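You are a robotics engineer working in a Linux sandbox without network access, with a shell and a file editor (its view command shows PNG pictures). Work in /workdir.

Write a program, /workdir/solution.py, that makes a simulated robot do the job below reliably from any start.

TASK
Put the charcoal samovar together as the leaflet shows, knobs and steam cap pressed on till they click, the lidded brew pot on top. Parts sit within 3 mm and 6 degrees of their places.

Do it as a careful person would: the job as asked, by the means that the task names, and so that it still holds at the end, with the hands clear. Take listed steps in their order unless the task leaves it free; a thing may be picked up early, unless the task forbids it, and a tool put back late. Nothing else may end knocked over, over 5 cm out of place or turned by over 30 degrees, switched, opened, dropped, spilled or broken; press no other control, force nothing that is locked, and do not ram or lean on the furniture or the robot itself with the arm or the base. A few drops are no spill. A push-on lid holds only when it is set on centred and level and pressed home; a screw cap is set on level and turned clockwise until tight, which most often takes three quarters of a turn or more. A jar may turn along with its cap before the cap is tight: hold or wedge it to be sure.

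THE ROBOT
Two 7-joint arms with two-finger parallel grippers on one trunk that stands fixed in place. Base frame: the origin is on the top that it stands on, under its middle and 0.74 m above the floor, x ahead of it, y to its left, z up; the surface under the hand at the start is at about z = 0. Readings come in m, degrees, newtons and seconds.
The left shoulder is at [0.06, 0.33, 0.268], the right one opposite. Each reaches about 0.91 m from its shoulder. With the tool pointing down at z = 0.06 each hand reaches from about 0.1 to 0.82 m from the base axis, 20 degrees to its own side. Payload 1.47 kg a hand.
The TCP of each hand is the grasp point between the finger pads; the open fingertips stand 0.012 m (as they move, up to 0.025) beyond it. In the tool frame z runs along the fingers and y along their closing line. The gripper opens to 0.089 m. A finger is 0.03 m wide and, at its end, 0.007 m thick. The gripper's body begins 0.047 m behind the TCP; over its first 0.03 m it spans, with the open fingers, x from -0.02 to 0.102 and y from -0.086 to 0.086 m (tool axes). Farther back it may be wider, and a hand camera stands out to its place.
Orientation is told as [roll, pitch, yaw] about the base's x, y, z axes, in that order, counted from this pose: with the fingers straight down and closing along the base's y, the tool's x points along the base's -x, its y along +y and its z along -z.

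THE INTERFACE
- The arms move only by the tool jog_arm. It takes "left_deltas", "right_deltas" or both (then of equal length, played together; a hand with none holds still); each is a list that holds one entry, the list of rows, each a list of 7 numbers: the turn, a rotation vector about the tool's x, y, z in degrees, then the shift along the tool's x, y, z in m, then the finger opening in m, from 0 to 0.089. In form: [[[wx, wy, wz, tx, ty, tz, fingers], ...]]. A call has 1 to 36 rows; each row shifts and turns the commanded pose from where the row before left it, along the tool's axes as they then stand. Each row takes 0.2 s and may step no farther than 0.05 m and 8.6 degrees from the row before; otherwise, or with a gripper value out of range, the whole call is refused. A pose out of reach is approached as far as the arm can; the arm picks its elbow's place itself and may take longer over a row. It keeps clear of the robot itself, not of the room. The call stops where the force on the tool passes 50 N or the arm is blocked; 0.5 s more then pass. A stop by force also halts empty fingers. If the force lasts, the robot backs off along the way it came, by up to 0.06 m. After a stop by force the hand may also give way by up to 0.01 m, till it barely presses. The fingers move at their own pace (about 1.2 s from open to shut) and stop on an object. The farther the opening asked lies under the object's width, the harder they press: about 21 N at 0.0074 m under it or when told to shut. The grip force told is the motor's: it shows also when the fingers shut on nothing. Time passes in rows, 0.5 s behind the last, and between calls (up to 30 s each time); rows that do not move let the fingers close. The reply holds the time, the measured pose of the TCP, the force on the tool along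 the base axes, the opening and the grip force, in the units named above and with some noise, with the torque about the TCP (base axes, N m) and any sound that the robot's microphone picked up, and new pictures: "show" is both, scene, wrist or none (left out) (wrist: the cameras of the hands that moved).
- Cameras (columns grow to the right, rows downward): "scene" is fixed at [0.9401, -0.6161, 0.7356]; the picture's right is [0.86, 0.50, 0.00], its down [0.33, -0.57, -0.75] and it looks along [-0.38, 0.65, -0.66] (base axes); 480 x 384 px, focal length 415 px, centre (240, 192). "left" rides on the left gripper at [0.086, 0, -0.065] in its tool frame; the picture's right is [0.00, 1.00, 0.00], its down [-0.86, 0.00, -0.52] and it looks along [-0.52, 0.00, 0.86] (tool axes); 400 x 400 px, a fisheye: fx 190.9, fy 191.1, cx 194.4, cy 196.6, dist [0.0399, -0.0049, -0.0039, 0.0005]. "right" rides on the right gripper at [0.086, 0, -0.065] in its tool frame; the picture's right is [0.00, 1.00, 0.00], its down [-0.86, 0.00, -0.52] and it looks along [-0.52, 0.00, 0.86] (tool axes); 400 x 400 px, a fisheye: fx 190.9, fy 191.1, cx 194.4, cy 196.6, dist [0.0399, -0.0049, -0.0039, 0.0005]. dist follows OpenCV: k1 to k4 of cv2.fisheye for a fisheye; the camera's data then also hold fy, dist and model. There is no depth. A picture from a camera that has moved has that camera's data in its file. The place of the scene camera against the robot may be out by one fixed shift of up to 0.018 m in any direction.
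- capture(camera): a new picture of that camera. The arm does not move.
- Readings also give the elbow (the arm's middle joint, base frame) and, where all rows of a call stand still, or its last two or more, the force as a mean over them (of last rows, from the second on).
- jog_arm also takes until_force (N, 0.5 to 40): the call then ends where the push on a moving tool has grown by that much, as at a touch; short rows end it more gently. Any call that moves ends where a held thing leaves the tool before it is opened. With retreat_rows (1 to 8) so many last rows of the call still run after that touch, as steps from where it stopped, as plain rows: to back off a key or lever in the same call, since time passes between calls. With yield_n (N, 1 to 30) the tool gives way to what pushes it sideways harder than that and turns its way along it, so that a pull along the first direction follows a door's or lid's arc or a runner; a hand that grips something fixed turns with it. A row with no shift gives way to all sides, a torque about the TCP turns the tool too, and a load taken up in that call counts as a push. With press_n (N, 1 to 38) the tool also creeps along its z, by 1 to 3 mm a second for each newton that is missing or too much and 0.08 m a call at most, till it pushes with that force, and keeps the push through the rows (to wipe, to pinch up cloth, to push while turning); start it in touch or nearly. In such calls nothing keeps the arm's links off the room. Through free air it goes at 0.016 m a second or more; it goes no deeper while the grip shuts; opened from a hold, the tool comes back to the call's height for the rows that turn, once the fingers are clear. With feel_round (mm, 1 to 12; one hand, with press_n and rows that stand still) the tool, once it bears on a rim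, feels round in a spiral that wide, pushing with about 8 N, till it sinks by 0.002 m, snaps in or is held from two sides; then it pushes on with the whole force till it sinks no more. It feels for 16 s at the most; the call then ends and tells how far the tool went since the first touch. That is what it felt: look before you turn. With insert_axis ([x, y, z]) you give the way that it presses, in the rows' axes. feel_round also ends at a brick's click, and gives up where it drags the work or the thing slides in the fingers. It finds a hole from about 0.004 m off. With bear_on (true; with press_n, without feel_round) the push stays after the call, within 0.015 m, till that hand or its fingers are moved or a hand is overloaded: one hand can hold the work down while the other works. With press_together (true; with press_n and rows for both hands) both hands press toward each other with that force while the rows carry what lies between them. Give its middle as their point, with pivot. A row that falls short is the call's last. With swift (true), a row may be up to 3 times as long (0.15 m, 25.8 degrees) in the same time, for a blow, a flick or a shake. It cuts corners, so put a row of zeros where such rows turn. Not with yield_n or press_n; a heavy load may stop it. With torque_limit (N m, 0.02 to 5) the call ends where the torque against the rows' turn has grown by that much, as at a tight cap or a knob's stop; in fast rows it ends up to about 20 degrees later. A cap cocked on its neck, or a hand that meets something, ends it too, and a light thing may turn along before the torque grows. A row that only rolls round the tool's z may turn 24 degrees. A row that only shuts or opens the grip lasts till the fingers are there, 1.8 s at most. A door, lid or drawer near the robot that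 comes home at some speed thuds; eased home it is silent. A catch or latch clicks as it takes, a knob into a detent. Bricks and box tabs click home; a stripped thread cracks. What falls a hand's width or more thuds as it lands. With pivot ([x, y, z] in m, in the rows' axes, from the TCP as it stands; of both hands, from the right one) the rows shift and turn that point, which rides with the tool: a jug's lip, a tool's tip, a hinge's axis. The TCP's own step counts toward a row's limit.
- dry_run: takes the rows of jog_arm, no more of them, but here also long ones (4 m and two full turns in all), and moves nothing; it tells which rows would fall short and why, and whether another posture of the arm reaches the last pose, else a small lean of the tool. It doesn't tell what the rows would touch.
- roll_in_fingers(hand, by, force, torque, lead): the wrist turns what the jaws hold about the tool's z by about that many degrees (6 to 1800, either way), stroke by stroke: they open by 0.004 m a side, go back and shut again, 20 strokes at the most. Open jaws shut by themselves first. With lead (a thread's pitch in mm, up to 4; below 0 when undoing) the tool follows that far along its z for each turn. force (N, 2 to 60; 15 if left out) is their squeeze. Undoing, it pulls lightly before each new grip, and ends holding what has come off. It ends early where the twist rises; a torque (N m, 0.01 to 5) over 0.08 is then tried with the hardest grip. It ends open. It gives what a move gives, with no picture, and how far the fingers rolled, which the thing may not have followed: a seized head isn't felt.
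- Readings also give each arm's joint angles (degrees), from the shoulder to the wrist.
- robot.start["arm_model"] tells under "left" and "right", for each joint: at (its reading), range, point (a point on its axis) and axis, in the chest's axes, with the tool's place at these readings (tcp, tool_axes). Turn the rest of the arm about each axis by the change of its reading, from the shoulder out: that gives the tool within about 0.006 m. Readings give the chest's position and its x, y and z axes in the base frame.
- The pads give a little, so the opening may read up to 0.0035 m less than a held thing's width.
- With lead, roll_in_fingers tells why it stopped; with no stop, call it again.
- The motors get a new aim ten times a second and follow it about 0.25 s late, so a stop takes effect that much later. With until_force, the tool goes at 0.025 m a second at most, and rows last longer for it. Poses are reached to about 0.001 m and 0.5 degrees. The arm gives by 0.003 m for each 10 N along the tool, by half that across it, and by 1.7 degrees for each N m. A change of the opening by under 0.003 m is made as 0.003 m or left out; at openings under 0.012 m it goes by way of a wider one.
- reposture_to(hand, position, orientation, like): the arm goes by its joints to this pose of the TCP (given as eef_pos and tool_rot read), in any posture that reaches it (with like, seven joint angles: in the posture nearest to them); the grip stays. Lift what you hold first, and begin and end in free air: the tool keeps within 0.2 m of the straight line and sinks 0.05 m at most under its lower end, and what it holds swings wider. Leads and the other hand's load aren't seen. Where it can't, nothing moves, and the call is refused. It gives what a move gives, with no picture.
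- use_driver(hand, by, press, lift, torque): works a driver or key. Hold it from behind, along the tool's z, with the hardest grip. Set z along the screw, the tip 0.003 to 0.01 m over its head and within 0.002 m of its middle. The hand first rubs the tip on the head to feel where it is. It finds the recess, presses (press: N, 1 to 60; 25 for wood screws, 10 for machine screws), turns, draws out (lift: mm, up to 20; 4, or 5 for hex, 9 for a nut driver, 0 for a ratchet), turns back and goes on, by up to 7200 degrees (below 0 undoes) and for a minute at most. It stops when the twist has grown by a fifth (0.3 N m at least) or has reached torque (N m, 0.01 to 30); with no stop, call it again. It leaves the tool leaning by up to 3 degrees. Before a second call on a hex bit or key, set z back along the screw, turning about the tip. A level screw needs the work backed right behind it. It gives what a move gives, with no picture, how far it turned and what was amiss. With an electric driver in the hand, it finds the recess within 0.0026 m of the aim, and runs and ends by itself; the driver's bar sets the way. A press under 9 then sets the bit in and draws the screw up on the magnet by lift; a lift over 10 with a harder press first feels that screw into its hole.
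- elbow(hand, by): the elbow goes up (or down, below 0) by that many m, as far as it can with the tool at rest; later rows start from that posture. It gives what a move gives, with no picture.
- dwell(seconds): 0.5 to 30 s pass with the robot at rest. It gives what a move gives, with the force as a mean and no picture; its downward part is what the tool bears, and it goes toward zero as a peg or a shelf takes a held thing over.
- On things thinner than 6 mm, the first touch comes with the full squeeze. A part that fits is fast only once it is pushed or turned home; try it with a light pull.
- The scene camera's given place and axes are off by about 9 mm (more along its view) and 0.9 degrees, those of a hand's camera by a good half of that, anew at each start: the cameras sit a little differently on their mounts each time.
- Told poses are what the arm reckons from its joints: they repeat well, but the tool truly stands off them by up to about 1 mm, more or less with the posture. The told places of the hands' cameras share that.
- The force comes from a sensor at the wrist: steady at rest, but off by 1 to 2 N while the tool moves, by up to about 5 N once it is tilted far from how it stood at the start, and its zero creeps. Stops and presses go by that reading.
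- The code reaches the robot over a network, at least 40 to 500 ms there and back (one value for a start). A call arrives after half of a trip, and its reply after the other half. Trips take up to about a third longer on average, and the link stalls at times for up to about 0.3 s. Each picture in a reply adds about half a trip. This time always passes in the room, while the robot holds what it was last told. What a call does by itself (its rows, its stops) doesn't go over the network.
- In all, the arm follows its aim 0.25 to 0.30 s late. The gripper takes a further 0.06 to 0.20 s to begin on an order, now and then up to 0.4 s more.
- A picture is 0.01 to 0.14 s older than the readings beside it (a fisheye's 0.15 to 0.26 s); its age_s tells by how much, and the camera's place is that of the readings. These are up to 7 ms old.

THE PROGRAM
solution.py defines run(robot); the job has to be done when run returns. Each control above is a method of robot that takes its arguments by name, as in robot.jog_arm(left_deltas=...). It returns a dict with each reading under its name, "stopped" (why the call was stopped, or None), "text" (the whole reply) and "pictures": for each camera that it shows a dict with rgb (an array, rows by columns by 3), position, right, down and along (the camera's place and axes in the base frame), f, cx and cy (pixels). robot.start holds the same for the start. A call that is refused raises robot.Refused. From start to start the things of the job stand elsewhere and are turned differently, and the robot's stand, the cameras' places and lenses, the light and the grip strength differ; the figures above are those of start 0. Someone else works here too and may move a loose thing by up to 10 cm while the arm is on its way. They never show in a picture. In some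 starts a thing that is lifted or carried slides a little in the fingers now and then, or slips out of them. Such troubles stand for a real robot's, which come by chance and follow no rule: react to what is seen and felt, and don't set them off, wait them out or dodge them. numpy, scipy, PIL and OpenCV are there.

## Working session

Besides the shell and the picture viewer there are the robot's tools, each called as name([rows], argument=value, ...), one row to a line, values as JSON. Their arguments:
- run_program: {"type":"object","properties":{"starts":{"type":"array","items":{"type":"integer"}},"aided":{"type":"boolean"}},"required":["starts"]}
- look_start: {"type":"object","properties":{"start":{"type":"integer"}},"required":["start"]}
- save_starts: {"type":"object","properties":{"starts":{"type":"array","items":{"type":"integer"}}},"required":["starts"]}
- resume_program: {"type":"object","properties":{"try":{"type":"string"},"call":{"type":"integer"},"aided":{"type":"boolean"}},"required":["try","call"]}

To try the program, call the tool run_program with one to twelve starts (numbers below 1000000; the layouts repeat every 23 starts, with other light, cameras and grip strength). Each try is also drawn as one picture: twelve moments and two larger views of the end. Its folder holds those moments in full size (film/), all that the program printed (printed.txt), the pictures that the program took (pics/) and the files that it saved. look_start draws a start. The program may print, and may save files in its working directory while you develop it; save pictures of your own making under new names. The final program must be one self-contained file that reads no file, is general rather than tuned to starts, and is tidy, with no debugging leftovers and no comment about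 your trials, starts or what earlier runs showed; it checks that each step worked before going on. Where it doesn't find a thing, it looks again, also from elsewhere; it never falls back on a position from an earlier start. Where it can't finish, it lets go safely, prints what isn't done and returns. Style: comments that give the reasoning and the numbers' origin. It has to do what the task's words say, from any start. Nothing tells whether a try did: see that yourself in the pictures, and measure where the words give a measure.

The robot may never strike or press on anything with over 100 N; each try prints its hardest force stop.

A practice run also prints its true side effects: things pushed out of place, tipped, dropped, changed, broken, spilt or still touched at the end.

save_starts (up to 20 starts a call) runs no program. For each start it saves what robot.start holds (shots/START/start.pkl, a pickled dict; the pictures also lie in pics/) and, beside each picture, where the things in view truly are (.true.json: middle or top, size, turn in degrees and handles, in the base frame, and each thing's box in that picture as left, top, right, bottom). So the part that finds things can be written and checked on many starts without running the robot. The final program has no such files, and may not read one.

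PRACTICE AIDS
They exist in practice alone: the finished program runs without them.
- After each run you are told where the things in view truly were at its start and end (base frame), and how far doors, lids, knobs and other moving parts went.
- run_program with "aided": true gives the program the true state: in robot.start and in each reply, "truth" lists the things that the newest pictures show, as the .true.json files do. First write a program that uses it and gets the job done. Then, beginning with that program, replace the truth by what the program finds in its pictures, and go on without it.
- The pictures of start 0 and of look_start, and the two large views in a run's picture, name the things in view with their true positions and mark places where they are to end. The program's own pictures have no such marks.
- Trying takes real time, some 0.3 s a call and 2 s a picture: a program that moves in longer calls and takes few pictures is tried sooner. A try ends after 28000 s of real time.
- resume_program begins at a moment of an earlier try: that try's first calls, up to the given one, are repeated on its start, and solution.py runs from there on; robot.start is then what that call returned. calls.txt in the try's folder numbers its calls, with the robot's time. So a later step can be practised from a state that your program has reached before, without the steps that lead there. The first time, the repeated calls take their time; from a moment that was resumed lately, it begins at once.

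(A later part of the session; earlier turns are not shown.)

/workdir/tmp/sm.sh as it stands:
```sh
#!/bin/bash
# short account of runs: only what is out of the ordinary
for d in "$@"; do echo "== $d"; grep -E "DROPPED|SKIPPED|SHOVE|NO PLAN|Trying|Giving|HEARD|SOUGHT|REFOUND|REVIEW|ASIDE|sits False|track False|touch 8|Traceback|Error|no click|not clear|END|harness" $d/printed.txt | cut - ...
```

```bash
cd /workdir; cat src/50_arm.py src/55_scene.py
```

```text
# ---------------------------------------------------------------- the arms

DOWN = np.diag([-1.0, 1.0, -1.0])  # the tool's axes at roll = pitch = yaw = 0


class Trouble(Exception):
    """A step did not go as it should."""


class Surprise(Trouble):
    """The things do not lie as they are believed to."""


class Chain:
    """Kinematics of one arm, from the joint axes that the robot tells."""

    def __init__(self, model, chest):
        self.at = np.array(model['at'])
        self.points = chest(model['point'])
        self.axes = unit(np.array(model['axis'])) @ chest.R.T
        u, _, vt = np.linalg.svd(np.array(model['tool_axes']).T)
        self.tool = chest @ Pose(model['tcp'], u @ vt)
        self.shoulder = self.points[0]
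        self.side = np.sign(self.shoulder[1])

    def forward(self, joints):
        """The tool's pose, and a point and the direction of each joint axis."""
        R, p, points, axes = np.eye(3), np.zeros(3), [], []
        for point, axis, change in zip(self.points, self.axes, joints - self.at):
            points.append(R @ point + p)
            axes.append(R @ axis)
            R = R @ turn(axis * change)
            p = points[-1] - R @ point
        return Pose(p, R) @ self.tool, np.array(points), np.array(axes)

    def solve(self, pose):
        """Joint angles for the pose with the elbow straight up (third joint at 0), or None."""
        wrist = pose.p - 0.247 * pose.axis - self.shoulder
        if np.linalg.norm(wrist) > 0.72:  # the links from the shoulder to the wrist, laid end to end
            return None
        yaw = bearing((swing(pose.axis, -Z) @ pose.R @ DOWN)[:, 0])
        joints = np.array([-self.side * bearing(wrist), 20, 0, 100, 0, 60,
                           self.side * ((yaw - bearing(wrist)) % 360 - 180)])
        used = [0, 1, 3, 4, 5, 6]
        for _ in range(12):
            tool, points, axes = self.forward(joints)
            error = np.concatenate([pose.p - tool.p, 0.3 * cv2.Rodrigues(pose.R @ tool.R.T)[0].ravel()])
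            if np.linalg.norm(error) < 0.0005:
                joints[6] = (joints[6] + 180) % 360 - 180
                return joints
            slope = np.hstack([np.cross(axes, tool.p - points), 0.3 * axes])[used]
            step = np.degrees(np.linalg.solve(slope @ slope.T + 2e-5 * np.eye(6), slope @ error))
            joints[used] += step * min(1, 25 / np.abs(step).max())
        return None


class Link:
    """The robot, its newest readings, and whether it has heard a click."""

    def __init__(self, robot):
        self.robot, self.reading, self.clicked = robot, robot.start, False

    def call(self, tool, **arguments):
        """Tells why the call was stopped, or None."""
        try:
            self.reading = getattr(self.robot, tool)(**arguments)
        except self.robot.Refused as refusal:
            raise Trouble(f'{tool} was refused: {refusal}') from refusal
        self.clicked |= any(sound in str(self.reading.get('heard')) for sound in ('snap', 'click'))
        return self.reading['stopped']


class Arm:
    """One hand, its camera and the moves that it can make. load is the held part, in the tool frame."""

    def __init__(self, link, name):
        self.link, self.name, self.camera = link, name, Camera()
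        start = link.reading
        self.chain = Chain(start['arm_model'][name], Pose(start['chest position'], np.array(start['chest axes']).T))
        self.opening, self.load, self.load_width, self.taken_at = WIDE, None, 0, None
        # The hand waits leaning outward: out of the way, yet with the arm straight ahead and its shoulder off the leaflet.
        self.berth = Pose([0.32, self.chain.side * 0.48, 0.37], turn(X * 35 * self.chain.side) @ turn(Z * 180) @ DOWN)

    def read(self, key):
        return np.array(self.link.reading[f'{self.name}_{key}'])

    @property
    def pose(self):
        R = Rotation.from_euler('xyz', self.read('tool_rot'), degrees=True).as_matrix()
        return Pose(self.read('eef_pos'), R @ DOWN)

    @property
    def width(self):
        return float(self.read('grip_width'))

    @property
    def gripping(self):
        """The pads give by up to 3.5 mm; fingers that have closed farther have lost the part."""
        return self.width > self.load_width - 0.0035

    @property
    def parked(self):
        return np.linalg.norm(self.pose.p - self.berth.p) < 0.02

    @property
    def held(self):
        """The load in the base frame."""
        return Thing(self.load.kind, self.pose @ self.load.pose)

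    @property
    def grasp(self):
        return Grasp(self.load.pose.inv, round(self.load_width, 4), 0)

    def look(self):
        picture = self.link.robot.capture(camera=self.name)['pictures'][self.name]
        return View(picture, self.camera, self.pose, self.width)

    def jog(self, steps, **options):
        """Play rows of turn and shift with the present opening; tells why they were stopped, or None."""
        rows = [[*map(float, step), float(self.opening)] for step in steps]
        return self.link.call('jog_arm', **{f'{self.name}_deltas': [rows]}, **options)

    def set_opening(self, opening):
        """A row that only moves the fingers lasts till they are there."""
        if opening != self.opening:
            self.opening = opening
            self.jog([np.zeros(6)])

    def check(self, stopped, goal):
        """A move must end at its goal with the load in the hand; one that is out of reach ends without a word."""
        if self.load and not self.gripping:
            raise Trouble(f'the {self.load.kind.name} slipped out of the fingers')
        if stopped:
            raise Surprise(f'the {self.name} arm was stopped: {stopped}')
        if goal and np.linalg.norm(self.pose.p - goal.p) > 0.005:
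            raise Trouble(f'the {self.name} arm fell short')

    def move(self, goal, step=0.03, touch=None):
        """Go straight to the goal, a step (m) a row. With touch, stop at that force (N), and tell if it came."""
        start = self.pose
        twist, shift = turn_of(start.R.T @ goal.R), goal.p - start.p
        n = int(max(np.linalg.norm(shift) / step, np.linalg.norm(twist) / 5)) + 1
        steps = [np.r_[twist / n, shift / n @ start.R @ turn(twist * k / n)] for k in range(n)] + [np.zeros(6)]
        for first in range(0, n, 35):
            stopped = self.jog(steps[first:first + 35 + (first + 35 >= n)], **{'until_force': touch} if touch else {})
            touched = bool(touch and stopped and 'as was asked' in stopped)
            self.check(not touched and stopped, not touched and first + 35 >= n and goal)
            if touched:
                return True
        return False

    def off(self, goal):
        """How far the tool is from the goal, in mm or degrees, whichever is more."""
        return max(np.linalg.norm(self.pose.p - goal.p) / MM, np.linalg.norm(turn_of(self.pose.R.T @ goal.R)))

    def creep(self, goal, step, force):
        """Go a way that should be free, and back off if it is not."""
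        start = self.pose
        if self.off(goal) > 1.5 and self.move(goal, step, force):
            self.move(self.pose.shifted(0.01 * unit(start.p - goal.p)))
            raise Surprise(f'the {self.name} hand met something on its way')

    def settle(self, goal, within):
        """A move ends up to 1.7 mm off; a second and third bring the tool within half a millimetre."""
        for _ in range(3):
            if self.off(goal) > within:
                self.move(goal, 0.01)

    def press_down(self, force):
        """From a touch, push straight down till something clicks or that force is reached, and ease off again.
        The arm gives by 0.3 to 0.6 mm a newton, and outward as well as up, which would tip the samovar: so it is
        led inward as it goes, and each step makes up for the drift and the sideways force of the last."""
        spot, zero = self.pose.p, self.read('ft_force')
        inward, gone, rest = unit(at_height(self.chain.shoulder - spot, 0)), np.zeros(3), [np.zeros(6)]
        for _ in range(20):
            push = self.read('ft_force') - zero
            if self.link.clicked or push[2] > force or spot[2] - self.pose.p[2] > 0.008:
                break
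            step = np.clip((force - push[2]) * 0.3 * MM, 1.5 * MM, 4 * MM) * (0.3 * inward - Z)
            step += at_height(0.7 * (spot - self.pose.p) + 0.12 * MM * push, 0)
            gone += step
            if self.jog([np.r_[0, 0, 0, step @ self.pose.R]] + rest):
                return  # a stop has eased off already
        self.jog([np.r_[0, 0, 0, -gone @ self.pose.R / 4]] * 4 + rest)

    def let_go(self, opening):
        """Open, and draw back along the fingers."""
        self.load = None
        self.set_opening(opening)
        self.move(self.pose.shifted(-HOVER * self.pose.axis), 0.008)

    def swing_to(self, goal, joints, splits=2):
        """Go by the joints. Unlike a jog, which lets the elbow wander sideways, this keeps it up.
        A swing that is refused for its wide arc is made in halves."""
        orientation = Rotation.from_matrix(goal.R @ DOWN).as_euler('xyz', degrees=True)
        try:
            stopped = self.link.call('reposture_to', hand=self.name, position=goal.p.tolist(),
                                     orientation=orientation.tolist(), like=joints.tolist())
        except Trouble:
            if not splits:
                raise
            halfway = (self.read('joint angles') + joints) / 2
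            self.swing_to(self.chain.forward(halfway)[0], halfway, splits - 1)
            return self.swing_to(goal, joints, splits - 1)
        self.check(stopped, goal)
# ---------------------------------------------------------------- what is known of the table

class Scene:
    """The things as they are believed to lie. Parts are loose, placed on the samovar, or in a hand and in no list."""

    def __init__(self):
        self.samovar = self.leaflet = self.fixtures = None
        self.boards, self.loose, self.placed = [], [], []
        self.whole = SAMOVAR

    def things(self, *but):
        known = [self.samovar, self.leaflet, self.fixtures, *self.boards, *self.loose, *self.placed]
        return [thing for thing in known if thing and thing not in but]

    @property
    def assembly(self):
        """The samovar and what is on it, as one thing."""
        return Thing(self.whole, self.samovar.pose)

    @property
    def top(self):
        return self.whole.high[2]

    def set_placed(self, parts):
        self.placed = parts
        pieces = [piece.moved(self.samovar.pose.inv @ part.pose) for part in parts for piece in part.kind.shape.pieces]
        self.whole = Kind(SAMOVAR.name, SAMOVAR.shape.pieces + pieces, 2, period=360)

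    def move_samovar(self, pose):
        for part in self.placed:
            part.pose = pose @ self.samovar.pose.inv @ part.pose
        self.samovar.pose = pose

    def ground(self, points):
        """The height of the table or board under points."""
        height = np.zeros(points.shape[:-1])
        for board in self.boards:
            local = abs(board.pose.inv(points))
            height[(local[..., 0] < BOARD_HALF[0] * MM) & (local[..., 1] < BOARD_HALF[1] * MM)] = BOARD_TOP * MM
        return height

    def floor(self, points):
        """How low a hand may go. Before the things are found, it stays over the samovar's 0.15 m and, near the
        robot, over the leaflet's 0.265 m. Later it keeps over the tea glasses that stand beyond the left board."""
        if not self.boards:
            return np.where(points[..., 0] < FIELD[0, 0] + 0.02, 0.275, 0.155)
        beyond = points[..., 1] > max(board.pose.p[1] for board in self.boards) + 0.26
        return np.where(beyond, 0.11, self.ground(points))

    def space(self, *but):
        return Space(self.things(*but), self.floor)


class Space:
    """The room that some things and the floor leave for a hand and its arm."""

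    EASY = 0.008  # more room than this round the hand is no gain

    def __init__(self, things, floor):
        self.floor, self.strains = floor, {}
        self.points = np.asfortranarray(np.vstack([np.zeros((0, 3))] + [thing.cloud for thing in things]))
        # The leaflet is found to within a centimetre or so, and a touch high up could tip it.
        self.slack = np.concatenate([[]] + [np.minimum(thing.cloud[:, 2] / 12, 0.015) * (thing.kind is LEAFLET)
                                            for thing in things])
        # What the arm's links could meet: a sample of all that is tall, and all of the leaflet's top edge.
        self.tall = np.union1d(np.flatnonzero(self.points[:, 2] > 0.08)[::5], np.flatnonzero(self.points[:, 2] > 0.26))

    def height(self, tool, hand, behind=1):
        """Of the hand's lowest corner over the floor; only corners behind that tool z count."""
        corners = tool(hand.corners[hand.corners[:, 2] < behind])
        return (corners[:, 2] - self.floor(corners)).min()

    def room(self, tool, hand, shifts=((0, 0, 0),), most=EASY):
        """The narrowest gap between the things and the hand at that pose, shifted in these ways."""
        shifts = np.array(shifts) @ tool.R
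        local = tool.R.T @ (self.points.T - tool.p[:, None])

        def within(points, slack, low, high):
            outside = np.maximum(low[:, None] - points, points - high[:, None])
            return np.flatnonzero(np.maximum(np.maximum(*outside[:2]), outside[2]) < most + slack)

        near = within(local, self.slack, hand.low + shifts.min(0), hand.high + shifts.max(0))
        local, slack = local[:, near], self.slack[near]
        for shift in shifts:
            if most > 0:
                near = within(local, slack, hand.low + shift, hand.high + shift)
                most = (hand.distance(local[:, near].T - shift) - slack[near]).min(initial=most)
        return most

    def link_room(self, chain, joints):
        """The narrowest gaps between the things and the arm's links, which are 55 mm in radius, and between them and
        the shoulder. That is a drum which reaches 14 cm inward, and swings against the leaflet's top corner as the arm
        turns outward. The first 15 cm of the upper arm bulge inward too; they come down that far only with the second
        joint beyond 52 degrees. These sizes are from the postures at which the arm touches the leaflet."""
        tall, slack = self.points[self.tall], self.slack[self.tall]
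        _, points, axes = chain.forward(joints)

        def gap(a, b, radius):
            off = tall - a
            off -= np.clip(off @ (b - a) / ((b - a) @ (b - a)), 0, 1)[:, None] * (b - a)
            return (np.linalg.norm(off, axis=1) - slack - radius).min(initial=1)

        inward = -np.sign(axes[1, 1]) * chain.side * axes[1]
        root, along = points[0] + 0.035 * inward, (tall - points[0]) @ inward
        bulge = max(gap(root, root + 0.15 * unit(points[2] - points[0]), 0.075), (52 - joints[1]) * 0.003)
        drum = np.maximum(np.linalg.norm(tall - points[0] - along[:, None] * inward, axis=1) - 0.056, along - 0.14)
        return min(bulge, *(gap(a, b, 0.055) for a, b in pairwise(points[[0, 2, 3, 4, 6]]))), drum.min(initial=1)

    def strain(self, arm, tool):
        """0 for an easy posture, growing towards the limits, inf beyond them. The limits keep off the stretched
        elbow, the straight wrist (where the arm flips), the ends of the joints' ranges, the things and the parked
        hand. A hand that leans sideways needs some of the last joint's range to rise. The shoulder can do no more
        than nudge the leaflet, so that is dear but no limit. Like poses share one answer."""
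        key = arm.name, *np.round(tool.p / 0.01), *np.round(tool.R.ravel() / 0.03)
        if key not in self.strains:
            self.strains[key] = np.inf
            if (q := arm.chain.solve(tool)) is not None:
                links, shoulder = self.link_room(arm.chain, q)
                margins = np.array([q[3] - 30, 172 - q[3], q[5] - 14, 150 - q[5], 110 - abs(q[4]), links / MM,
                                    168 - abs(q[6]) - abs(q[4]) / 2, 220 + arm.chain.side * tool.p[1] / MM])
                if margins.min() >= 0:
                    self.strains[key] = (np.maximum(1 - margins / 25, 0) ** 2).sum() + 1.5 * max(1 - shoulder / 0.012, 0) ** 2
        return self.strains[key]

    def access(self, tool, width, rise, clearances):
        """The cost of the narrow places for a hand that carries a part straight up or down by rise, and that
        comes or goes along its fingers, opened by one of the clearances; and the best opening.
        The camera and the gripper's body, whose sizes are known less well than the fingers', keep 6 mm off the floor."""
        best = np.inf, None
        if self.height(tool, hand_at(width), behind=-0.04) < 0.006:
            return best
        carrying = self.room(tool, hand_at(width), np.arange(0, rise + MM, 0.0125)[:, None] * Z)
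        for k, clearance in enumerate(clearances):
            opening = min(width + clearance, WIDE)
            room = self.room(tool, hand_at(opening), np.linspace(0, -HOVER, 4)[:, None] * tool.axis, carrying)
            # Under 3 mm, the errors of sight and a slight slide in the fingers begin to add up to a touch.
            cost = (1 - room / self.EASY) ** 2 + 2 * max(1 - room / 0.003, 0) + 0.3 * k
            if room > 0.001 and cost < best[0]:
                best = cost, opening
            if room == carrying:
                break
        return best
```

```bash
cd /workdir; tmp/sm.sh runs/029_start75; ls runs/029_start75; cat tmp/rl.py; cat tmp/h6.py; cat tmp/st.py
```

```text
== runs/029_start75
[ 344   658s] DROPPED steam cap from [ -0.7  40.6 214.8] to [(array([  0.6,  40.2, 166. ]), 0)]
Trying again: dropped for practice.
[ 351   669s] SOUGHT steam cap [ 452.8 -239.6   18.6]
[ 399   776s]   sits False [ 0.8 -0.3  0. ] deg 7.8 d[-0.1  2.1  0. ] tilt 0.4/0 yaw-6.8
Trying again: the ring lid does not sit right.
[ 453   909s] NO PLAN
[ 453   909s] SHOVE steam cap right lean 45 [108.2 -29.    0. ]
[ 500  1035s] SOUGHT steam cap [539.8   7.  223.8]
[ 506  1051s] SOUGHT steam cap [ 451.8 -240.2   20. ]
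[ 544  1134s] SOUGHT steam cap [554.4  81.4 210.1]
Trying again: the steam cap is not where it seemed to be.
[ 582  1194s] REFOUND [571.6 -25.9  -0. ] [[0.57, 3661.73], [0.53, 363.48]] d[ 0.1  2.1 -0. ] yaw-0.3
[ 582  1194s]    REVIEW brew pot [598.2 210.7  35.3] tilt 0
[ 582  1194s]    REVIEW crown [515.3 357.6  22.3] tilt 19
[ 582  1194s]    REVIEW pot lid [644.5 126.   22.5] tilt 1
[ 582  1194s]    REVIEW lid knob [ 384.6 -298.2    9.4] tilt 2
[ 582  1194s]    REVIEW lid knob [ 432.1 -303.5   19.3] tilt 3
[ 582  1194s]    REVIEW steam cap [641.   70.6 150. ] tilt 105
[ 592  1229s] SOUGHT steam cap [ 524.  -138.1   97.1]
[ 618  1275s] SOUGHT steam cap [590.    5.9 163.3]
[ 692  1423s] HEARD thud
[ 695  1427s] DROPPED lid knob from [  27.8 -119.8  216.6] to [(array([ -36.6, -329.8,   11. ]), 0), (array([ 156.3, -226.2,   20. ]), 81)]
Trying again: dropped for practice.
[ 721  1482s] SOUGHT lid knob [ 602.4 -297.    18.5]
[ 756  1562s] plan lid knob ASIDE tilt 14 right cost 3.5 lean 16 55 w 19.6 open 40 32 gcost 0.24
[ 850  1753s] DROPPED lid knob from [-25.7 -21.2 217.1] to [(array([ 42.3,  -1.1, 167. ]), 0), (array([ 32.8, -42.6, 166. ]), 82)]
Trying again: dropped for practice.
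[ 857  1764s] SOUGHT lid knob [579.4 -77.3 165.7]
[ 863  1776s] plan lid knob ASIDE tilt 0 right cost 1.5 lean 49 40 w 19.6 open 40 32 gcost 0.00
[ 993  2049s] HEARD thud
[ 996  2053s] DROPPED crown from [-14.8  20.3 223.2] to [(array([-231. ,  104.1,   27. ]), 180)]
Trying again: dropped for practice.
[1016  2085s] SOUGHT crown [417.1 174.8  26.1]
[1053  2184s] plan crown ASIDE tilt 85 left cost 2.3 lean 40 57 w 43.8 open 64 56 gcost 0.71
[1085  2246s] plan crown ASIDE tilt 0 left cost 0.9 lean 38 30 w 58.0 open 78 70 gcost 0.00
Trying again: the brew pot has moved.
[1219  2567s] HEARD thud
[1222  2571s] DROPPED brew pot from [-72.1 108.5 254.9] to [(array([120.,  29.,  29.]), 90)]
Trying again: dropped for practice.
[1235  2607s] SOUGHT brew pot [689.3 -56.6  29.6]
[1277  2718s] NO PLAN
[1277  2718s] SHOVE brew pot right lean 60 [ 0. 82.  0.]
[1300  2802s] NO PLAN
[1300  2802s] SHOVE brew pot right lean 62 [ 0. 37.  0.]
Trying again: the right arm finds no free way.
[1358  2916s] REFOUND [571.4 -25.2  -0. ] [[0.57, 3727.92], [0.49, 312.01]] d[ 0.   2.7 -0. ] yaw-0.1
[1358  2916s]    REVIEW brew pot [676.3  33.2  29.5] tilt 90
[1358  2916s]    REVIEW pot lid [644.5 126.5  22.6] tilt 1
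[1398  3033s] NO PLAN
[1398  3033s] SHOVE brew pot left lean 30 [-26.2  26.2   0. ]
[1421  3109s] NO PLAN
[1421  3109s] SHOVE brew pot left lean 15 [-35.7   9.6   0. ]
[1428  3143s] SKIPPED brew pot [([0.665, 0.057, 0.028], 90)]
Traceback (most recent call last):
RuntimeError: enough
[1428  3143s] END {'jog_arm': array([ 547. , 1490.7, 2217.5]), 'reposture_to': array([285. , 811.2, 915.4]), 'capture': array([276. , 161.5,   0. ]), 
snaps 3
calls.txt
film
film.png
log.pkl
marks.pkl
pics
printed.txt
solution.py
"""a logged run: views, scene at a checkpoint"""
from dd import *
import sol
KINDS={k.name:k for k in (*KIND.values(),FIXTURES)}
class Run:
    def __init__(s,run):
        s.dir=glob.glob(f'/workdir/runs/{run}*')[0]; s.L=pickle.load(open(s.dir+'/log.pkl','rb')); s.M=pickle.load(open(s.dir+'/marks.pkl','rb'))
    def reading(s,n):
        while isinstance(s.L[n][2],str) or s.L[n][0]=='capture': n-=1
        return s.L[n][2]
    def job(s,n):
        """state at the last checkpoint before call n, readings of call n"""
        class R: start=s.L[0][2]
        j=Job(R); m=s.M[max(k for k in s.M if k<=n)] if any(k<=n for k in s.M) else s.M[min(s.M)]; sc=j.scene; un=lambda d:Thing(KINDS[d[0]],Pose(*d[1:]))
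        sc.samovar,sc.leaflet,sc.fixtures,*sc.boards=map(un,m['fixed']); sc.loose=list(map(un,m['loose'])); sc.set_placed(list(map(un,m['placed'])))
        for a,(p,Rm,o) in zip(j.arms,m['arms']): a.camera.mount,a.opening=Pose(p,Rm),o
        j.link.reading=s.reading(n); s.j=j; return j
    def view(s,n):
        h=s.L[n][1]['camera']; p=dict(s.L[n][2]['pictures'][h]); p['rgb']=cv2.imdecode(p['rgb'],1); l=s.reading(n)
        return View(p,next(a for a in s.j.arms if a.name==h).camera,tool_of(l,h),l[h+'_grip_width'])
    def views(s,n,count):
        return [s.view(k) for k in [k for k in range(n+1) if s.L[k][0]=='capture'][-count:]]
    def truth(s,n,kind):
        return [u for u in s.L[n][2].get('truth',[]) if KIND.get(u['name']) is kind]
def whole(v,things,n=600):
    im=cv2.resize(v.rgb,(n,n),interpolation=cv2.INTER_CUBIC)
    for t in things: dots(im,(outline(t,v,[o for o in things if o is not t])[1]+.5)*n/400-.5)
    return im
from st import *
np.set_printoptions(precision=2,suppress=True,linewidth=200)
for seed in (0,3,9,14,18,21,22,26,27):
    job,part,step=case((seed*7+9)%23,9,seed); sc=job.scene; own=Space([part],sc.floor); c=Counter(); ok=[]
    for g in grasps_of(POT):
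        tool=part.pose@g.pose
        if lean(tool.R)>62: continue
        if own.height(tool,hand_at(g.width))<.0007: c['floor']+=1
        elif own.room(tool,hand_at(g.width+.0015))<=0: c['own']+=1
        elif own.room(tool,hand_at(g.width+.006),np.linspace(0,-HOVER,6)[:,None]*tool.axis)<MM: c['coming']+=1
        else: c['ok']+=1; ok.append((round(lean(tool.R)),round(angle(g.pose.axis,-Z))))
    print(seed,'up in pot frame',part.pose.R[2],'axis bearing %.0f'%bearing(part.pose.axis),dict(c),sorted(set(ok),key=lambda o:o[1])[:8])
"""stress test of the planner: one part fallen somewhere"""
from pt import *
from scipy.spatial import ConvexHull
COM={KEY:.0276,LID:.012,CROWN:.019,POT:.026,POT_LID:.009,KNOB:.011,CAP:.009}
def rest(kind,rng):
    P=kind.cloud[ConvexHull(kind.cloud).vertices]-Z*COM.get(kind,kind.middle[2]); u=unit(rng.normal(size=3))
    for s in [.25]*15+[.08]*30+[.02]*30+[.004]*30:
        U=unit(u+s*rng.normal(size=(30,3))); U[0]=u; u=U[(-U@P.T).max(1).argmin()]
    return turn(Z*rng.uniform(0,360))@swing(u,Z)
def case(st,k,seed):
    rng=np.random.default_rng(seed); sc=scene_of(st,rng); link=FakeLink(st)
    job=Job.__new__(Job); job.link=link; job.scene=sc; job.arms=[Arm(link,n) for n in('left','right')]
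    for a in job.arms: setpose(a,a.berth)
    for step in STEPS[:k+1]:
        part=next((p for p in sc.loose if p.kind is step.kind),None)
        if part: sc.loose.remove(part); home=part.middle
        else: part=Thing(step.kind,Pose()); home=sc.samovar.pose.p
        if step is not STEPS[k]: part.pose=job.seat_of(step); sc.set_placed(sc.placed+[part])
    kind=part.kind; tree=KDTree(np.vstack([t.cloud for t in sc.things()]))
    while True:
        R=rest(kind,rng); c=home+(sc.samovar.pose.p-home)*rng.uniform(0,1)+rng.normal(size=3)*.05
        part.pose=Pose(at_height(c,.1)-R@kind.middle,R); drop(part,sc)
        g=sc.ground(part.cloud)
        if .33<part.middle[0]<.725 and abs(part.middle[1])<.5 and g.min()==g.max() and tree.query(part.cloud)[0].min()>.001: break
    sc.loose.append(part); return job,part,step
def solve(job,mine,step):
    sc=job.scene; out=[]; job.locate=lambda kind,near:min((p for p in sc.loose if p.kind is kind),key=lambda p:np.linalg.norm(p.middle-near))
    for k in range(6):
        job.detours=k
        part,plan,dest=job.choose(mine,step)
        if not plan:
            t=time.time()
            try: arm,tool,stroke=plan_shove(sc,job.arms,part)
            except Trouble: return False,out+['STUCK[%.0fs]'%(time.time()-t)]
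            out.append(f'S>{arm.name[0]}{np.linalg.norm(stroke)*1e3:.0f}/{lean(tool.R):.0f}[{time.time()-t:.0f}s]'); part.pose=part.pose.shifted(stroke-.012*unit(stroke)); continue
        pick=part.pose@plan.grasp.pose; put=plan.placing.pose@plan.grasp.pose
        out.append(f"{'N>' if part is not mine else 'R>' if dest else ''}{plan.arm.name[0]}{plan.cost:.1f}/w{plan.grasp.width*1e3:.0f}/{lean(pick.R):.0f}/{lean(put.R):.0f}/t{angle(plan.placing.pose.axis,Z):.0f}")
        if not dest: return True,out
        part.pose=plan.placing.pose; tl=angle(part.pose.axis,Z)
        if tl<30 or(tl>150 and part.kind.reversible): part.pose=turned_about_middle(part,swing(part.pose.axis,Z*np.sign(part.pose.axis[2]))).pose
        elif tl>105: part.pose=turned_about_middle(part,swing(part.pose.axis,unit(at_height(part.pose.axis,-0.12 if part.kind is CAP else 0.1)))).pose
        drop(part,sc)
    return False,out+['LOOP']
if __name__=='__main__':
    for k in map(int,sys.argv[1].split(',')):
        for seed in range(int(sys.argv[2]),int(sys.argv[3])):
            st=(seed*7+k)%23; job,part,step=case(st,k,seed); t0=time.time(); sc=job.scene
            d=f"{k} {seed} L{st} {part.kind.name} at {(part.middle*1e3).round()} sam {span(part.middle,sc.samovar.pose.p)*1e3:.0f} tilt {angle(part.pose.axis,Z):.0f}"
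            ok,out=solve(job,part,step); print('OK  ' if ok else 'FAIL',d,' '.join(out),'%.0fs'%(time.time()-t0),flush=True)
```

```bash
cd /workdir; sed -n 1,110p runs/029_start75/printed.txt | cut -c1-190; cat tmp/harness.py | head -150
```

```text
[ 315     0s] -- step 5 steam cap
[ 328   630s] examine steam cap [ 609.5 -403.4   18.9] merit 0.72 d[ 0.5  1.6 -0.1]
[ 328   630s] plan steam cap seat right cost 0.4 lean 0 0 w 16.8 open 37 29 gcost 0.10
[ 336   643s]   rest share 0.41 moved [1.  0.1 0. ] [-0.  0.  0.] d[ 0.3  0.7 -0.2]
[ 337   645s]   taken w 16.8 grip 28.2 hover d[ 1.3  1.1 -0.1]
[ 344   658s] DROPPED steam cap from [ -0.7  40.6 214.8] to [(array([  0.6,  40.2, 166. ]), 0)]
Trying again: dropped for practice.
[ 344   658s] -- step 5 steam cap
[ 351   669s] examine steam cap [590.1  10.  165.2] merit 0.31 d[-0.9  3.  -0.8] tilt 108.7/0
[ 351   669s] SOUGHT steam cap [ 452.8 -239.6   18.6]
[ 363   708s] examine steam cap [ 449.6 -241.3   18.6] merit 0.36 d[-141.4 -248.3 -147.4] tilt 92.4/0
[ 371   723s]   track True [[0.49, 1589.23], [0.4, 218.76]] d[-0.5  2.6  0. ] yaw0.2
[ 371   723s]   sits True [-0.  -0.5  1. ] deg 1.3 d[-0.7  2.3  0.6] yaw1.2 tilt -0.8
[ 379   738s]   track True [[0.54, 1510.76], [0.52, 215.83]] d[0.1 1.7 0. ] yaw-0.5
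[ 379   738s]   sits True [ 0.4 -0.9  0.6] deg 0.4 d[0.3 1.7 0.2] yaw-0.9 tilt 0.2
[ 387   759s]   track True [[0.52, 1343.52], [0.5, 246.07]] d[-0.1  2.3  0. ] yaw-0.0
[ 387   759s]   sits True [-0.3  0.3 -0.1] deg 1.8 d[-0.2  2.1  0. ] tilt 0.9/0 yaw-0.6
[ 399   776s]   track True [[0.54, 2352.1], [0.52, 364.66]] d[-0.   2.7  0. ] yaw-0.1
[ 399   776s]   sits False [ 0.8 -0.3  0. ] deg 7.8 d[-0.1  2.1  0. ] tilt 0.4/0 yaw-6.8
Trying again: the ring lid does not sit right.
[ 399   776s] -- step 4 ring lid
[ 406   793s] examine ring lid [571.7 -25.9 158.9] merit 0.62 d[-0.3  2.1 -0.1] yaw1.9
[ 406   793s]   sits True [ 0.6 -0.4 -0.1] deg 1.0 d[-0.3  2.1 -0.1] yaw1.9
[ 406   793s] DONE ring lid cpu 32
[ 406   793s] -- step 5 steam cap
[ 417   836s] examine steam cap [ 450.3 -242.2   18.6] merit 0.52 d[-140.7 -249.2 -147.4] tilt 86.8/0
[ 425   853s]   track True [[0.5, 1610.42], [0.43, 218.58]] d[-0.1  2.4  0. ] yaw0.1
[ 425   853s]   sits True [-0.7 -0.1  0.3] deg 0.3 d[-0.8  2.5 -0.1] yaw-0.1 tilt -0.3
[ 433   869s]   track True [[0.53, 1472.1], [0.49, 215.2]] d[0.2 1.8 0. ] yaw-0.5
[ 433   869s]   sits True [ 0.5 -1.1  0.7] deg 0.1 d[0.2 1.5 0.3] yaw-0.4 tilt 0.1
[ 441   890s]   track True [[0.52, 1351.01], [0.51, 247.16]] d[-0.   2.3  0. ] yaw-0.0
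[ 441   890s]   sits True [-0.2  0.2  0.1] deg 1.7 d[-0.1  2.1  0.2] tilt 1.0/0 yaw-0.4
[ 453   909s]   track True [[0.54, 2497.13], [0.53, 359.38]] d[-0.1  2.3  0. ] yaw-0.1
[ 453   909s]   sits True [ 0.9 -0.2  0.3] deg 2.2 d[-0.   1.8  0.3] tilt 0.4/0 yaw-1.2
[ 453   909s] CHECKED
[ 453   909s] NO PLAN
[ 453   909s] SHOVE steam cap right lean 45 [108.2 -29.    0. ]
[ 461   957s] -- step 5 steam cap
[ 474   995s] examine steam cap [ 529.3 -262.7   18.5] merit 0.00 d[ -61.7 -269.7 -147.5] tilt 91.3/0
[ 500  1035s] SOUGHT steam cap [539.8   7.  223.8]
[ 506  1051s] examine steam cap [549.9   0.1 216.6] merit 0.08 d[-41.1  -6.9  50.6] tilt 64.5/0
[ 506  1051s] SOUGHT steam cap [ 451.8 -240.2   20. ]
[ 518  1094s] examine steam cap [ 447.5 -240.4   18.3] merit 0.19 d[-143.5 -247.4 -147.7] tilt 89.4/0
[ 544  1134s] SOUGHT steam cap [554.4  81.4 210.1]
[ 551  1150s] examine steam cap [566.1  79.5 204.8] merit 0.00 d[-24.9  72.5  38.8] tilt 79.6/0
Trying again: the steam cap is not where it seemed to be.
[ 582  1194s] REFOUND [571.6 -25.9  -0. ] [[0.57, 3661.73], [0.53, 363.48]] d[ 0.1  2.1 -0. ] yaw-0.3
[ 582  1194s]    REVIEW brew pot [598.2 210.7  35.3] tilt 0
[ 582  1194s]    REVIEW crown [515.3 357.6  22.3] tilt 19
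[ 582  1194s]    REVIEW pot lid [644.5 126.   22.5] tilt 1
[ 582  1194s]    REVIEW lid knob [ 384.6 -298.2    9.4] tilt 2
[ 582  1194s]    REVIEW lid knob [ 432.1 -303.5   19.3] tilt 3
[ 582  1194s]    REVIEW steam cap [641.   70.6 150. ] tilt 105
[ 582  1194s] -- step 5 steam cap
[ 592  1229s] examine steam cap [636.   81.9 132.9] merit 0.00 d[ 45.   74.9 -33.1] tilt 100.3/0
[ 592  1229s] SOUGHT steam cap [ 524.  -138.1   97.1]
[ 604  1256s] examine steam cap [ 528.2 -116.6   79.4] merit 0.00 d[ -62.8 -123.6  -86.6] tilt 90.6/0
[ 618  1275s] SOUGHT steam cap [590.    5.9 163.3]
[ 628  1294s] examine steam cap [591.    9.5 165.2] merit 0.36 d[-0.   2.5 -0.8] tilt 12.6/0
[ 628  1294s]   sits True [-0.8  0.4 -0.2] deg 12.6 d[-0.   2.5 -0.8] tilt 12.6/0
[ 633  1307s]     touch 3 short by [0.9 0.3 4.9] F [ 0.  -0.4  0. ]
[ 639  1313s] HEARD snap
[ 640  1315s]      press [593.7  11.3 199.1] [ 0.  -0.4  0. ] stopped in row 11 (right hand): the force on the tool changed by as much as was asked; the commanded pose now lies on the row's 
[ 640  1315s]      press [593.3  11.  199.1] [ 0.1 -0.1  4. ] 
[ 640  1315s]      press [593.3  11.  199. ] [-0.1 -0.4  8.6] 
[ 640  1315s]      press [593.3  11.  198.9] [-0.2 -0.2 12.7] 
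[ 640  1315s]      press [593.4  11.3 198.6] [ 0.4  0.6 15.3] 
[ 640  1315s]      press [593.3  11.8 198.1] [ 1.   1.7 19.7] 
[ 640  1315s]      press [593.1  11.  197.6] [ 0.2  0.8 23.8] 
[ 640  1315s]      press [593.5  11.1 198.6] [ 0.2 -0.5 -0.4] 
[ 641  1317s] DONE steam cap cpu 134
[ 641  1317s] -- step 6 lid knob
[ 654  1342s] examine lid knob [ 432.1 -304.    20.5] merit 0.81 d[ 0.1  1.  -0.5]
[ 662  1358s]   track True [[0.48, 1606.02], [0.37, 221.41]] d[-0.6  2.1 -0. ] yaw0.1
[ 662  1358s]   sits True [-0.5 -0.   0.6] deg 0.3 d[-1.   2.3  0.2] yaw0.4 tilt 0.1
[ 670  1372s]   track True [[0.53, 1514.19], [0.5, 213.7]] d[-0.   1.4 -0. ] yaw-0.6
[ 670  1372s]   sits True [ 0.7 -0.7  0.2] deg 0.7 d[ 0.5  1.5 -0.2] yaw-1.0 tilt 0.5
[ 678  1393s]   track True [[0.53, 1351.19], [0.51, 249.55]] d[-0.2  2.  -0. ] yaw0.0
[ 678  1393s]   sits True [-0.1  0.7  0.3] deg 2.3 d[0.1 2.  0.4] tilt 1.8/0 yaw-0.3
[ 678  1393s] CHECKED
[ 678  1393s] plan lid knob seat right cost 0.3 lean 0 0 w 19.6 open 40 32 gcost 0.00
[ 688  1415s]   rest share 0.71 moved [-0.3  0.4  0. ] [-0.2 -0.1  0. ] d[ 0.7  1.2 -0.5] tilt 0.5/0
[ 689  1416s]   taken w 19.5 grip 28.4 hover d[ 0.8  0.4 -0.5]
[ 692  1423s] HEARD thud
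[ 695  1427s] DROPPED lid knob from [  27.8 -119.8  216.6] to [(array([ -36.6, -329.8,   11. ]), 0), (array([ 156.3, -226.2,   20. ]), 81)]
Trying again: dropped for practice.
[ 695  1427s] -- step 6 lid knob
[ 707  1462s] examine lid knob [ 523.4 -124.6    9.4] merit 0.00 d[-79.6 174.4 -10.6] tilt 90.0/81
[ 721  1482s] SOUGHT lid knob [ 602.4 -297.    18.5]
[ 732  1508s] examine lid knob [ 603.4 -297.9   19.1] merit 0.64 d[ 0.4  1.1 -0.9] tilt 85.5/81
[ 740  1524s]   track True [[0.5, 1626.47], [0.45, 217.52]] d[-0.2  2.2 -0. ] yaw0.2
[ 740  1524s]   sits True [-0.6 -0.1  0.5] deg 0.1 d[-0.7  2.4  0.1] yaw0.3 tilt -0.0
[ 748  1542s]   track True [[0.54, 1523.26], [0.52, 213.94]] d[-0.2  1.4 -0. ] yaw-0.6
[ 748  1542s]   sits True [ 0.8 -1.   0.2] deg 0.7 d[ 0.3  1.2 -0.2] yaw-0.4 tilt 0.7
[ 756  1562s]   track True [[0.53, 1344.5], [0.52, 245.79]] d[-0.2  2.1  0. ] yaw-0.1
[ 756  1562s]   sits True [-0.2  0.4  0.1] deg 2.1 d[-0.4  2.   0.2] tilt 1.5/0 yaw-0.6
[ 756  1562s] CHECKED
[ 756  1562s] plan lid knob ASIDE tilt 14 right cost 3.5 lean 16 55 w 19.6 open 40 32 gcost 0.24
[ 768  1592s]   rest share 0.43 moved [-0.4 -0.2  0.1] [ 0.1 -0.  -0. ] d[-0.6  1.6  0.1] tilt 85.4/81
[ 769  1594s]   taken w 19.2 grip 28.0 hover d[-0.2  2.3  0.1] tilt 85.5/81
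[ 773  1604s]   load share 0.60 moved [-1.1  0.3  0.9] [-0.1  0.4 -0.1] d[ 0.2  1.4 -2.4] tilt 14.1/10
[ 775  1609s]     touch 3 short by [0.1 0.1 7.5] F [-0.3 -1.   0. ]
[ 777  1613s]   put aside [ 546.1 -398.8   21.6] tilt 15
[ 777  1613s] -- step 6 lid knob
[ 790  1638s] examine lid knob [ 384.3 -298.9   10.5] merit 0.72 d[ 0.3  1.1 -0.5]
[ 790  1638s] plan lid knob seat right cost 0.9 lean 10 10 w 19.6 open 40 32 gcost 0.64
[ 798  1656s]   rest share 0.70 moved [ 0.2 -0.3 -0. ] [ 0.2  0.  -0. ] d[ 0.4  1.2 -0.5] tilt 0.5/0
[ 799  1658s]   taken w 19.2 grip 27.6 hover d[ 0.3  0.9 -0.5]
[ 802  1664s]   load share 0.27 moved [0. 0. 0.] [0. 0. 0.] d[-1.2  1.4 -0.3] tilt 0.2/0
[ 802  1664s]   track True [[0.57, 1110.07], [0.52, 86.25]] d[0.1 1.8 0. ] yaw-0.2


# ================================================================ development harness (not part of the final program)
import pickle as _pickle, time as _time, traceback as _tb
np.set_printoptions(precision=1, suppress=True, linewidth=200)
_KIND = {'ring lid': LID, 'samovar crown': CROWN, 'brew pot lid': POT_LID, 'little brew pot': POT, 'wooden grip': GRIP,
         'copper flue': FLUE, 'steam cap': CAP, 'black lid knob': KNOB, 'tap key': KEY, 'charcoal samovar': SAMOVAR,
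         'samovar leaflet': LEAFLET, 'polishing board': BOARD, 'drying board': BOARD}


_real = {}
_RESUME = None
_DROP = None   # step -> how far before the seat the part is let fall, to practise the recovery
_UNTIL = 99
_ALL = list(STEPS)
_tries = Counter()


class _Spy:
    def __init__(s, robot):
        s.r, s.Refused, s.log, s.truth, s.n, s.pics = robot, robot.Refused, [], [], 0, 0
        s.start = robot.start
        s.log.append(('start', {}, s.slim(robot.start)))
        s.t = 0

    def slim(s, r):
        r = dict(r)
        if r.get('pictures'):
            r['pictures'] = {k: {**p, 'rgb': cv2.imencode('.png', p['rgb'])[1]} for k, p in r['pictures'].items()}
        return r

    def __getattr__(s, name):
        def call(**a):
            s.n += 1
            t0 = _time.time()
            try:
                r = getattr(s.r, name)(**a)
                _real.setdefault(name, np.zeros(3))[:] += 1, _time.time() - t0, (r.get('t') or s.t) - s.t
            except s.Refused as e:
                s.log.append((name, a, str(e)))
                raise
            s.log.append((name, a, s.slim(r)))
            s.t = r.get('t') or s.t
            if name == 'capture':
                s.truth = r.get('truth') or []
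                s.pics += 1
            if r.get('heard'):
                _say('HEARD', r['heard'])
            return r
        return call


def _say(*a):
    print(f'[{_spy.n:4d} {_spy.t:5.0f}s]', *a)


def _vs(thing):
    """belief minus truth"""
    kind = thing.kind
    us = [u for u in _spy.truth if _KIND.get(u['name']) is kind]
    if not us:
        return 'truth?'
    mid = thing.pose([0, -0.0284, 0.075]) if kind is SAMOVAR else thing.middle
    u = min(us, key=lambda u: np.linalg.norm(u['centre'] - mid))
    txt = f"d{(mid - u['centre']) * 1e3}"
    if kind is GRIP:
        return txt + f" yaw{(bearing(thing.pose.axis) - u['yaw']) % 180 - 90:.1f} tilt {90 - angle(thing.pose.axis, Z):.1f}"
    tl = angle(thing.pose.axis, Z)
    if tl > 0.1 or u['tilt']:
        txt += f" tilt {tl:.1f}/{u['tilt']}"
    if kind.period:
        txt += f" yaw{(bearing(thing.pose.R[:, 0]) - u['yaw'] + kind.period / 2) % kind.period - kind.period / 2:.1f}"
    return txt


def _wrap(owner, name, after):
    get = (lambda: globals()[name]) if owner is None else (lambda: getattr(owner, name))
    f = get()
    static = owner is not None and isinstance(owner.__dict__[name], staticmethod)

    def g(*a, **k):
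        r = f(*a, **k)
        try:
            after(r, *a, **k)
        except Exception as e:
            print('harness', name, repr(e))
        return r
    if owner is None:
        globals()[name] = g
    else:
        setattr(owner, name, staticmethod(g) if static else g)


_lean = lambda R: round(angle(R[:, 2], -Z))
_last = {}
_wrap(Job, 'bears_out', lambda r, s, v, o: _last.update(b=[np.round(support(t, v, h), 2).tolist() for t, h in ((s, o), (Thing(FITTINGS, s.pose), o + [s]))]))
_wrap(Job, 'calibrate', lambda r, j, arm: _say('calibrated', arm.name, arm.camera.mount.p * 1e3, turn_of(arm.camera.mount.R), _last['b'], _vs(j.scene.samovar)))
_wrap(Job, 'take_bearings', lambda r, j: [_say('  ', t.kind.name, t.middle * 1e3, 'tilt', round(angle(t.pose.axis, Z)), 'yaw', round(bearing(t.pose.R[:, 0]))) for t in j.scene.things()])
_wrap(None, 'examine', lambda r, g, v, o, gr: _say('examine', g.kind.name, r[0].middle * 1e3, 'merit %.2f' % r[1], _vs(r[0])))
_wrap(Job, 'seek', lambda r, j, *a: _say('SOUGHT', r.kind.name, r.middle * 1e3))
_wrap(Job, 'refind_samovar', lambda r, j: _say('REFOUND', j.scene.samovar.pose.p * 1e3, _last['b'], _vs(j.scene.samovar)))
_wrap(Job, 'choose', lambda r, j, *a: _say('NO PLAN') if not r[1] else _say('plan', r[0].kind.name, 'ASIDE tilt %d' % angle(r[1].placing.pose.axis, Z) if r[2] else 'seat', r[1].arm.name, 'cost %.1f' % r[1].cost, 'lean', _lean((r[0].pose @ r[1].grasp.pose).R), _lean((r[1].placing.pose @ r[1].grasp.pose).R), 'w', r[1].grasp.width * 1e3, 'open', round(r[1].opening * 1e3), round(r[1].placing.opening * 1e3), 'gcost %.2f' % r[1].grasp.cost))
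_wrap(None, 'plan_shove', lambda r, s, a, p: _say('SHOVE', p.kind.name, r[0].name, 'lean', _lean(r[1].R), r[2] * 1e3))
_wrap(Job, 'take', lambda r, j, p, pl: _say('  taken', 'w %.1f' % (pl.arm.width * 1e3), 'grip', pl.arm.read('gripper_force'), 'hover', _vs(p)))
_wrap(None, 'find_load', lambda r, h, v, o, l: _say('  load' if l else '  rest', 'share %.2f' % r[1], 'moved', (r[0].middle - h.middle) @ v.tool.R * 1e3, turn_of(r[0].pose.R @ h.pose.R.T) @ v.tool.R, _vs(r[0])))
_wrap(Job, 'track_samovar', lambda r, j, v, o: _say('  track', r, _last['b'], _vs(j.scene.samovar)))
_wrap(Arm, 'move', lambda r, a, g, step=0.03, touch=None: r and _say('    touch', touch, 'short by', (a.pose.p - g.p) * 1e3, 'F', a.read('ft_force')))
_wrap(Job, 'sits', lambda r, j, p, s: difference(p, j.seat_of(s))[0] < 0.02 and _say('  sits', r, j.scene.samovar.pose.R.T @ (p.middle - j.seat_of(s)(p.kind.middle)) * 1e3, 'deg %.1f' % difference(p, j.seat_of(s))[1], _vs(p)))
_wrap(Job, 'advance', lambda r, j, s: s in j.done and _say('DONE', s.kind.name, 'cpu %.0f' % _time.process_time()))
_wrap(Job, 'check_over', lambda r, j: _say('CHECKED'))
_wrap(Job, 'review', lambda r, j: [_say('   REVIEW', t.kind.name, t.middle * 1e3, 'tilt', round(angle(t.pose.axis, Z))) for t in j.scene.loose])
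_wrap(Job, 'put_aside', lambda r, j, a, d: _say('  put aside', j.scene.loose[-1].middle * 1e3, 'tilt', round(angle(j.scene.loose[-1].pose.axis, Z))))
_wrap(Arm, 'press_down', lambda r, a, f: [_say('     press', np.array(x[a.name + '_eef_pos']) * 1e3, np.array(x[a.name + '_ft_force']), x['stopped'] or '') for x in (l[2] for l in _spy.log[_last['p']:])])
_wrap(Arm, 'move', lambda r, *a, **k: _last.update(p=len(_spy.log) - 1))
_KINDS = {k.name: k for k in (*_KIND.values(), FIXTURES)}
_pack = lambda t: (t.kind.name, t.pose.p, t.pose.R)
_unpack = lambda d: Thing(_KINDS[d[0]], Pose(*d[1:]))
_marks = {}
_advance, _bearings = Job.advance, Job.take_bearings


def _adv(j, step):
    s = j.scene
    _marks[_spy.n] = dict(fixed=[_pack(t) for t in (s.samovar, s.leaflet, s.fixtures, *s.boards)], loose=[_pack(t) for t in s.loose], placed=[_pack(t) for t in s.placed],
                          arms=[(a.camera.mount.p, a.camera.mount.R, a.opening) for a in j.arms], surveys=j.surveys, done=[_ALL.index(d) for d in j.done], shaken=j.shaken)
    _say('-- step', _ALL.index(step), step.kind.name)
    _tries[step] += 1
    if _ALL.index(step) > _UNTIL:
        raise RuntimeError('enough')
    if _DROP is not None and _tries[step] > 7:
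        _say('SKIPPED', step.kind.name, [(u['centre'], u['tilt']) for u in _spy.truth if _KIND.get(u['name']) is step.kind])
        if step.kind in (FLUE, LID, CROWN, POT):
            raise RuntimeError('enough')
        STEPS.remove(step)
        j.doubts = 0
        return
    return _advance(j, step)


def _restore(j):
    m, s = _pickle.load(open(_RESUME[0], 'rb'))[_RESUME[1]], j.scene
    s.samovar, s.leaflet, s.fixtures, *s.boards = map(_unpack, m['fixed'])
    s.loose = list(map(_unpack, m['loose']))
    s.set_placed(list(map(_unpack, m['placed'])))
    j.done, j.shaken = {_ALL[k]: p for k, p in zip(m.get('done', range(11)), s.placed)}, m.get('shaken', False)
    j.surveys, _spy.n = m['surveys'], _RESUME[1]
    for a, (p, R, o) in zip(j.arms, m['arms']):
        a.camera.mount, a.opening = Pose(p, R), o
```

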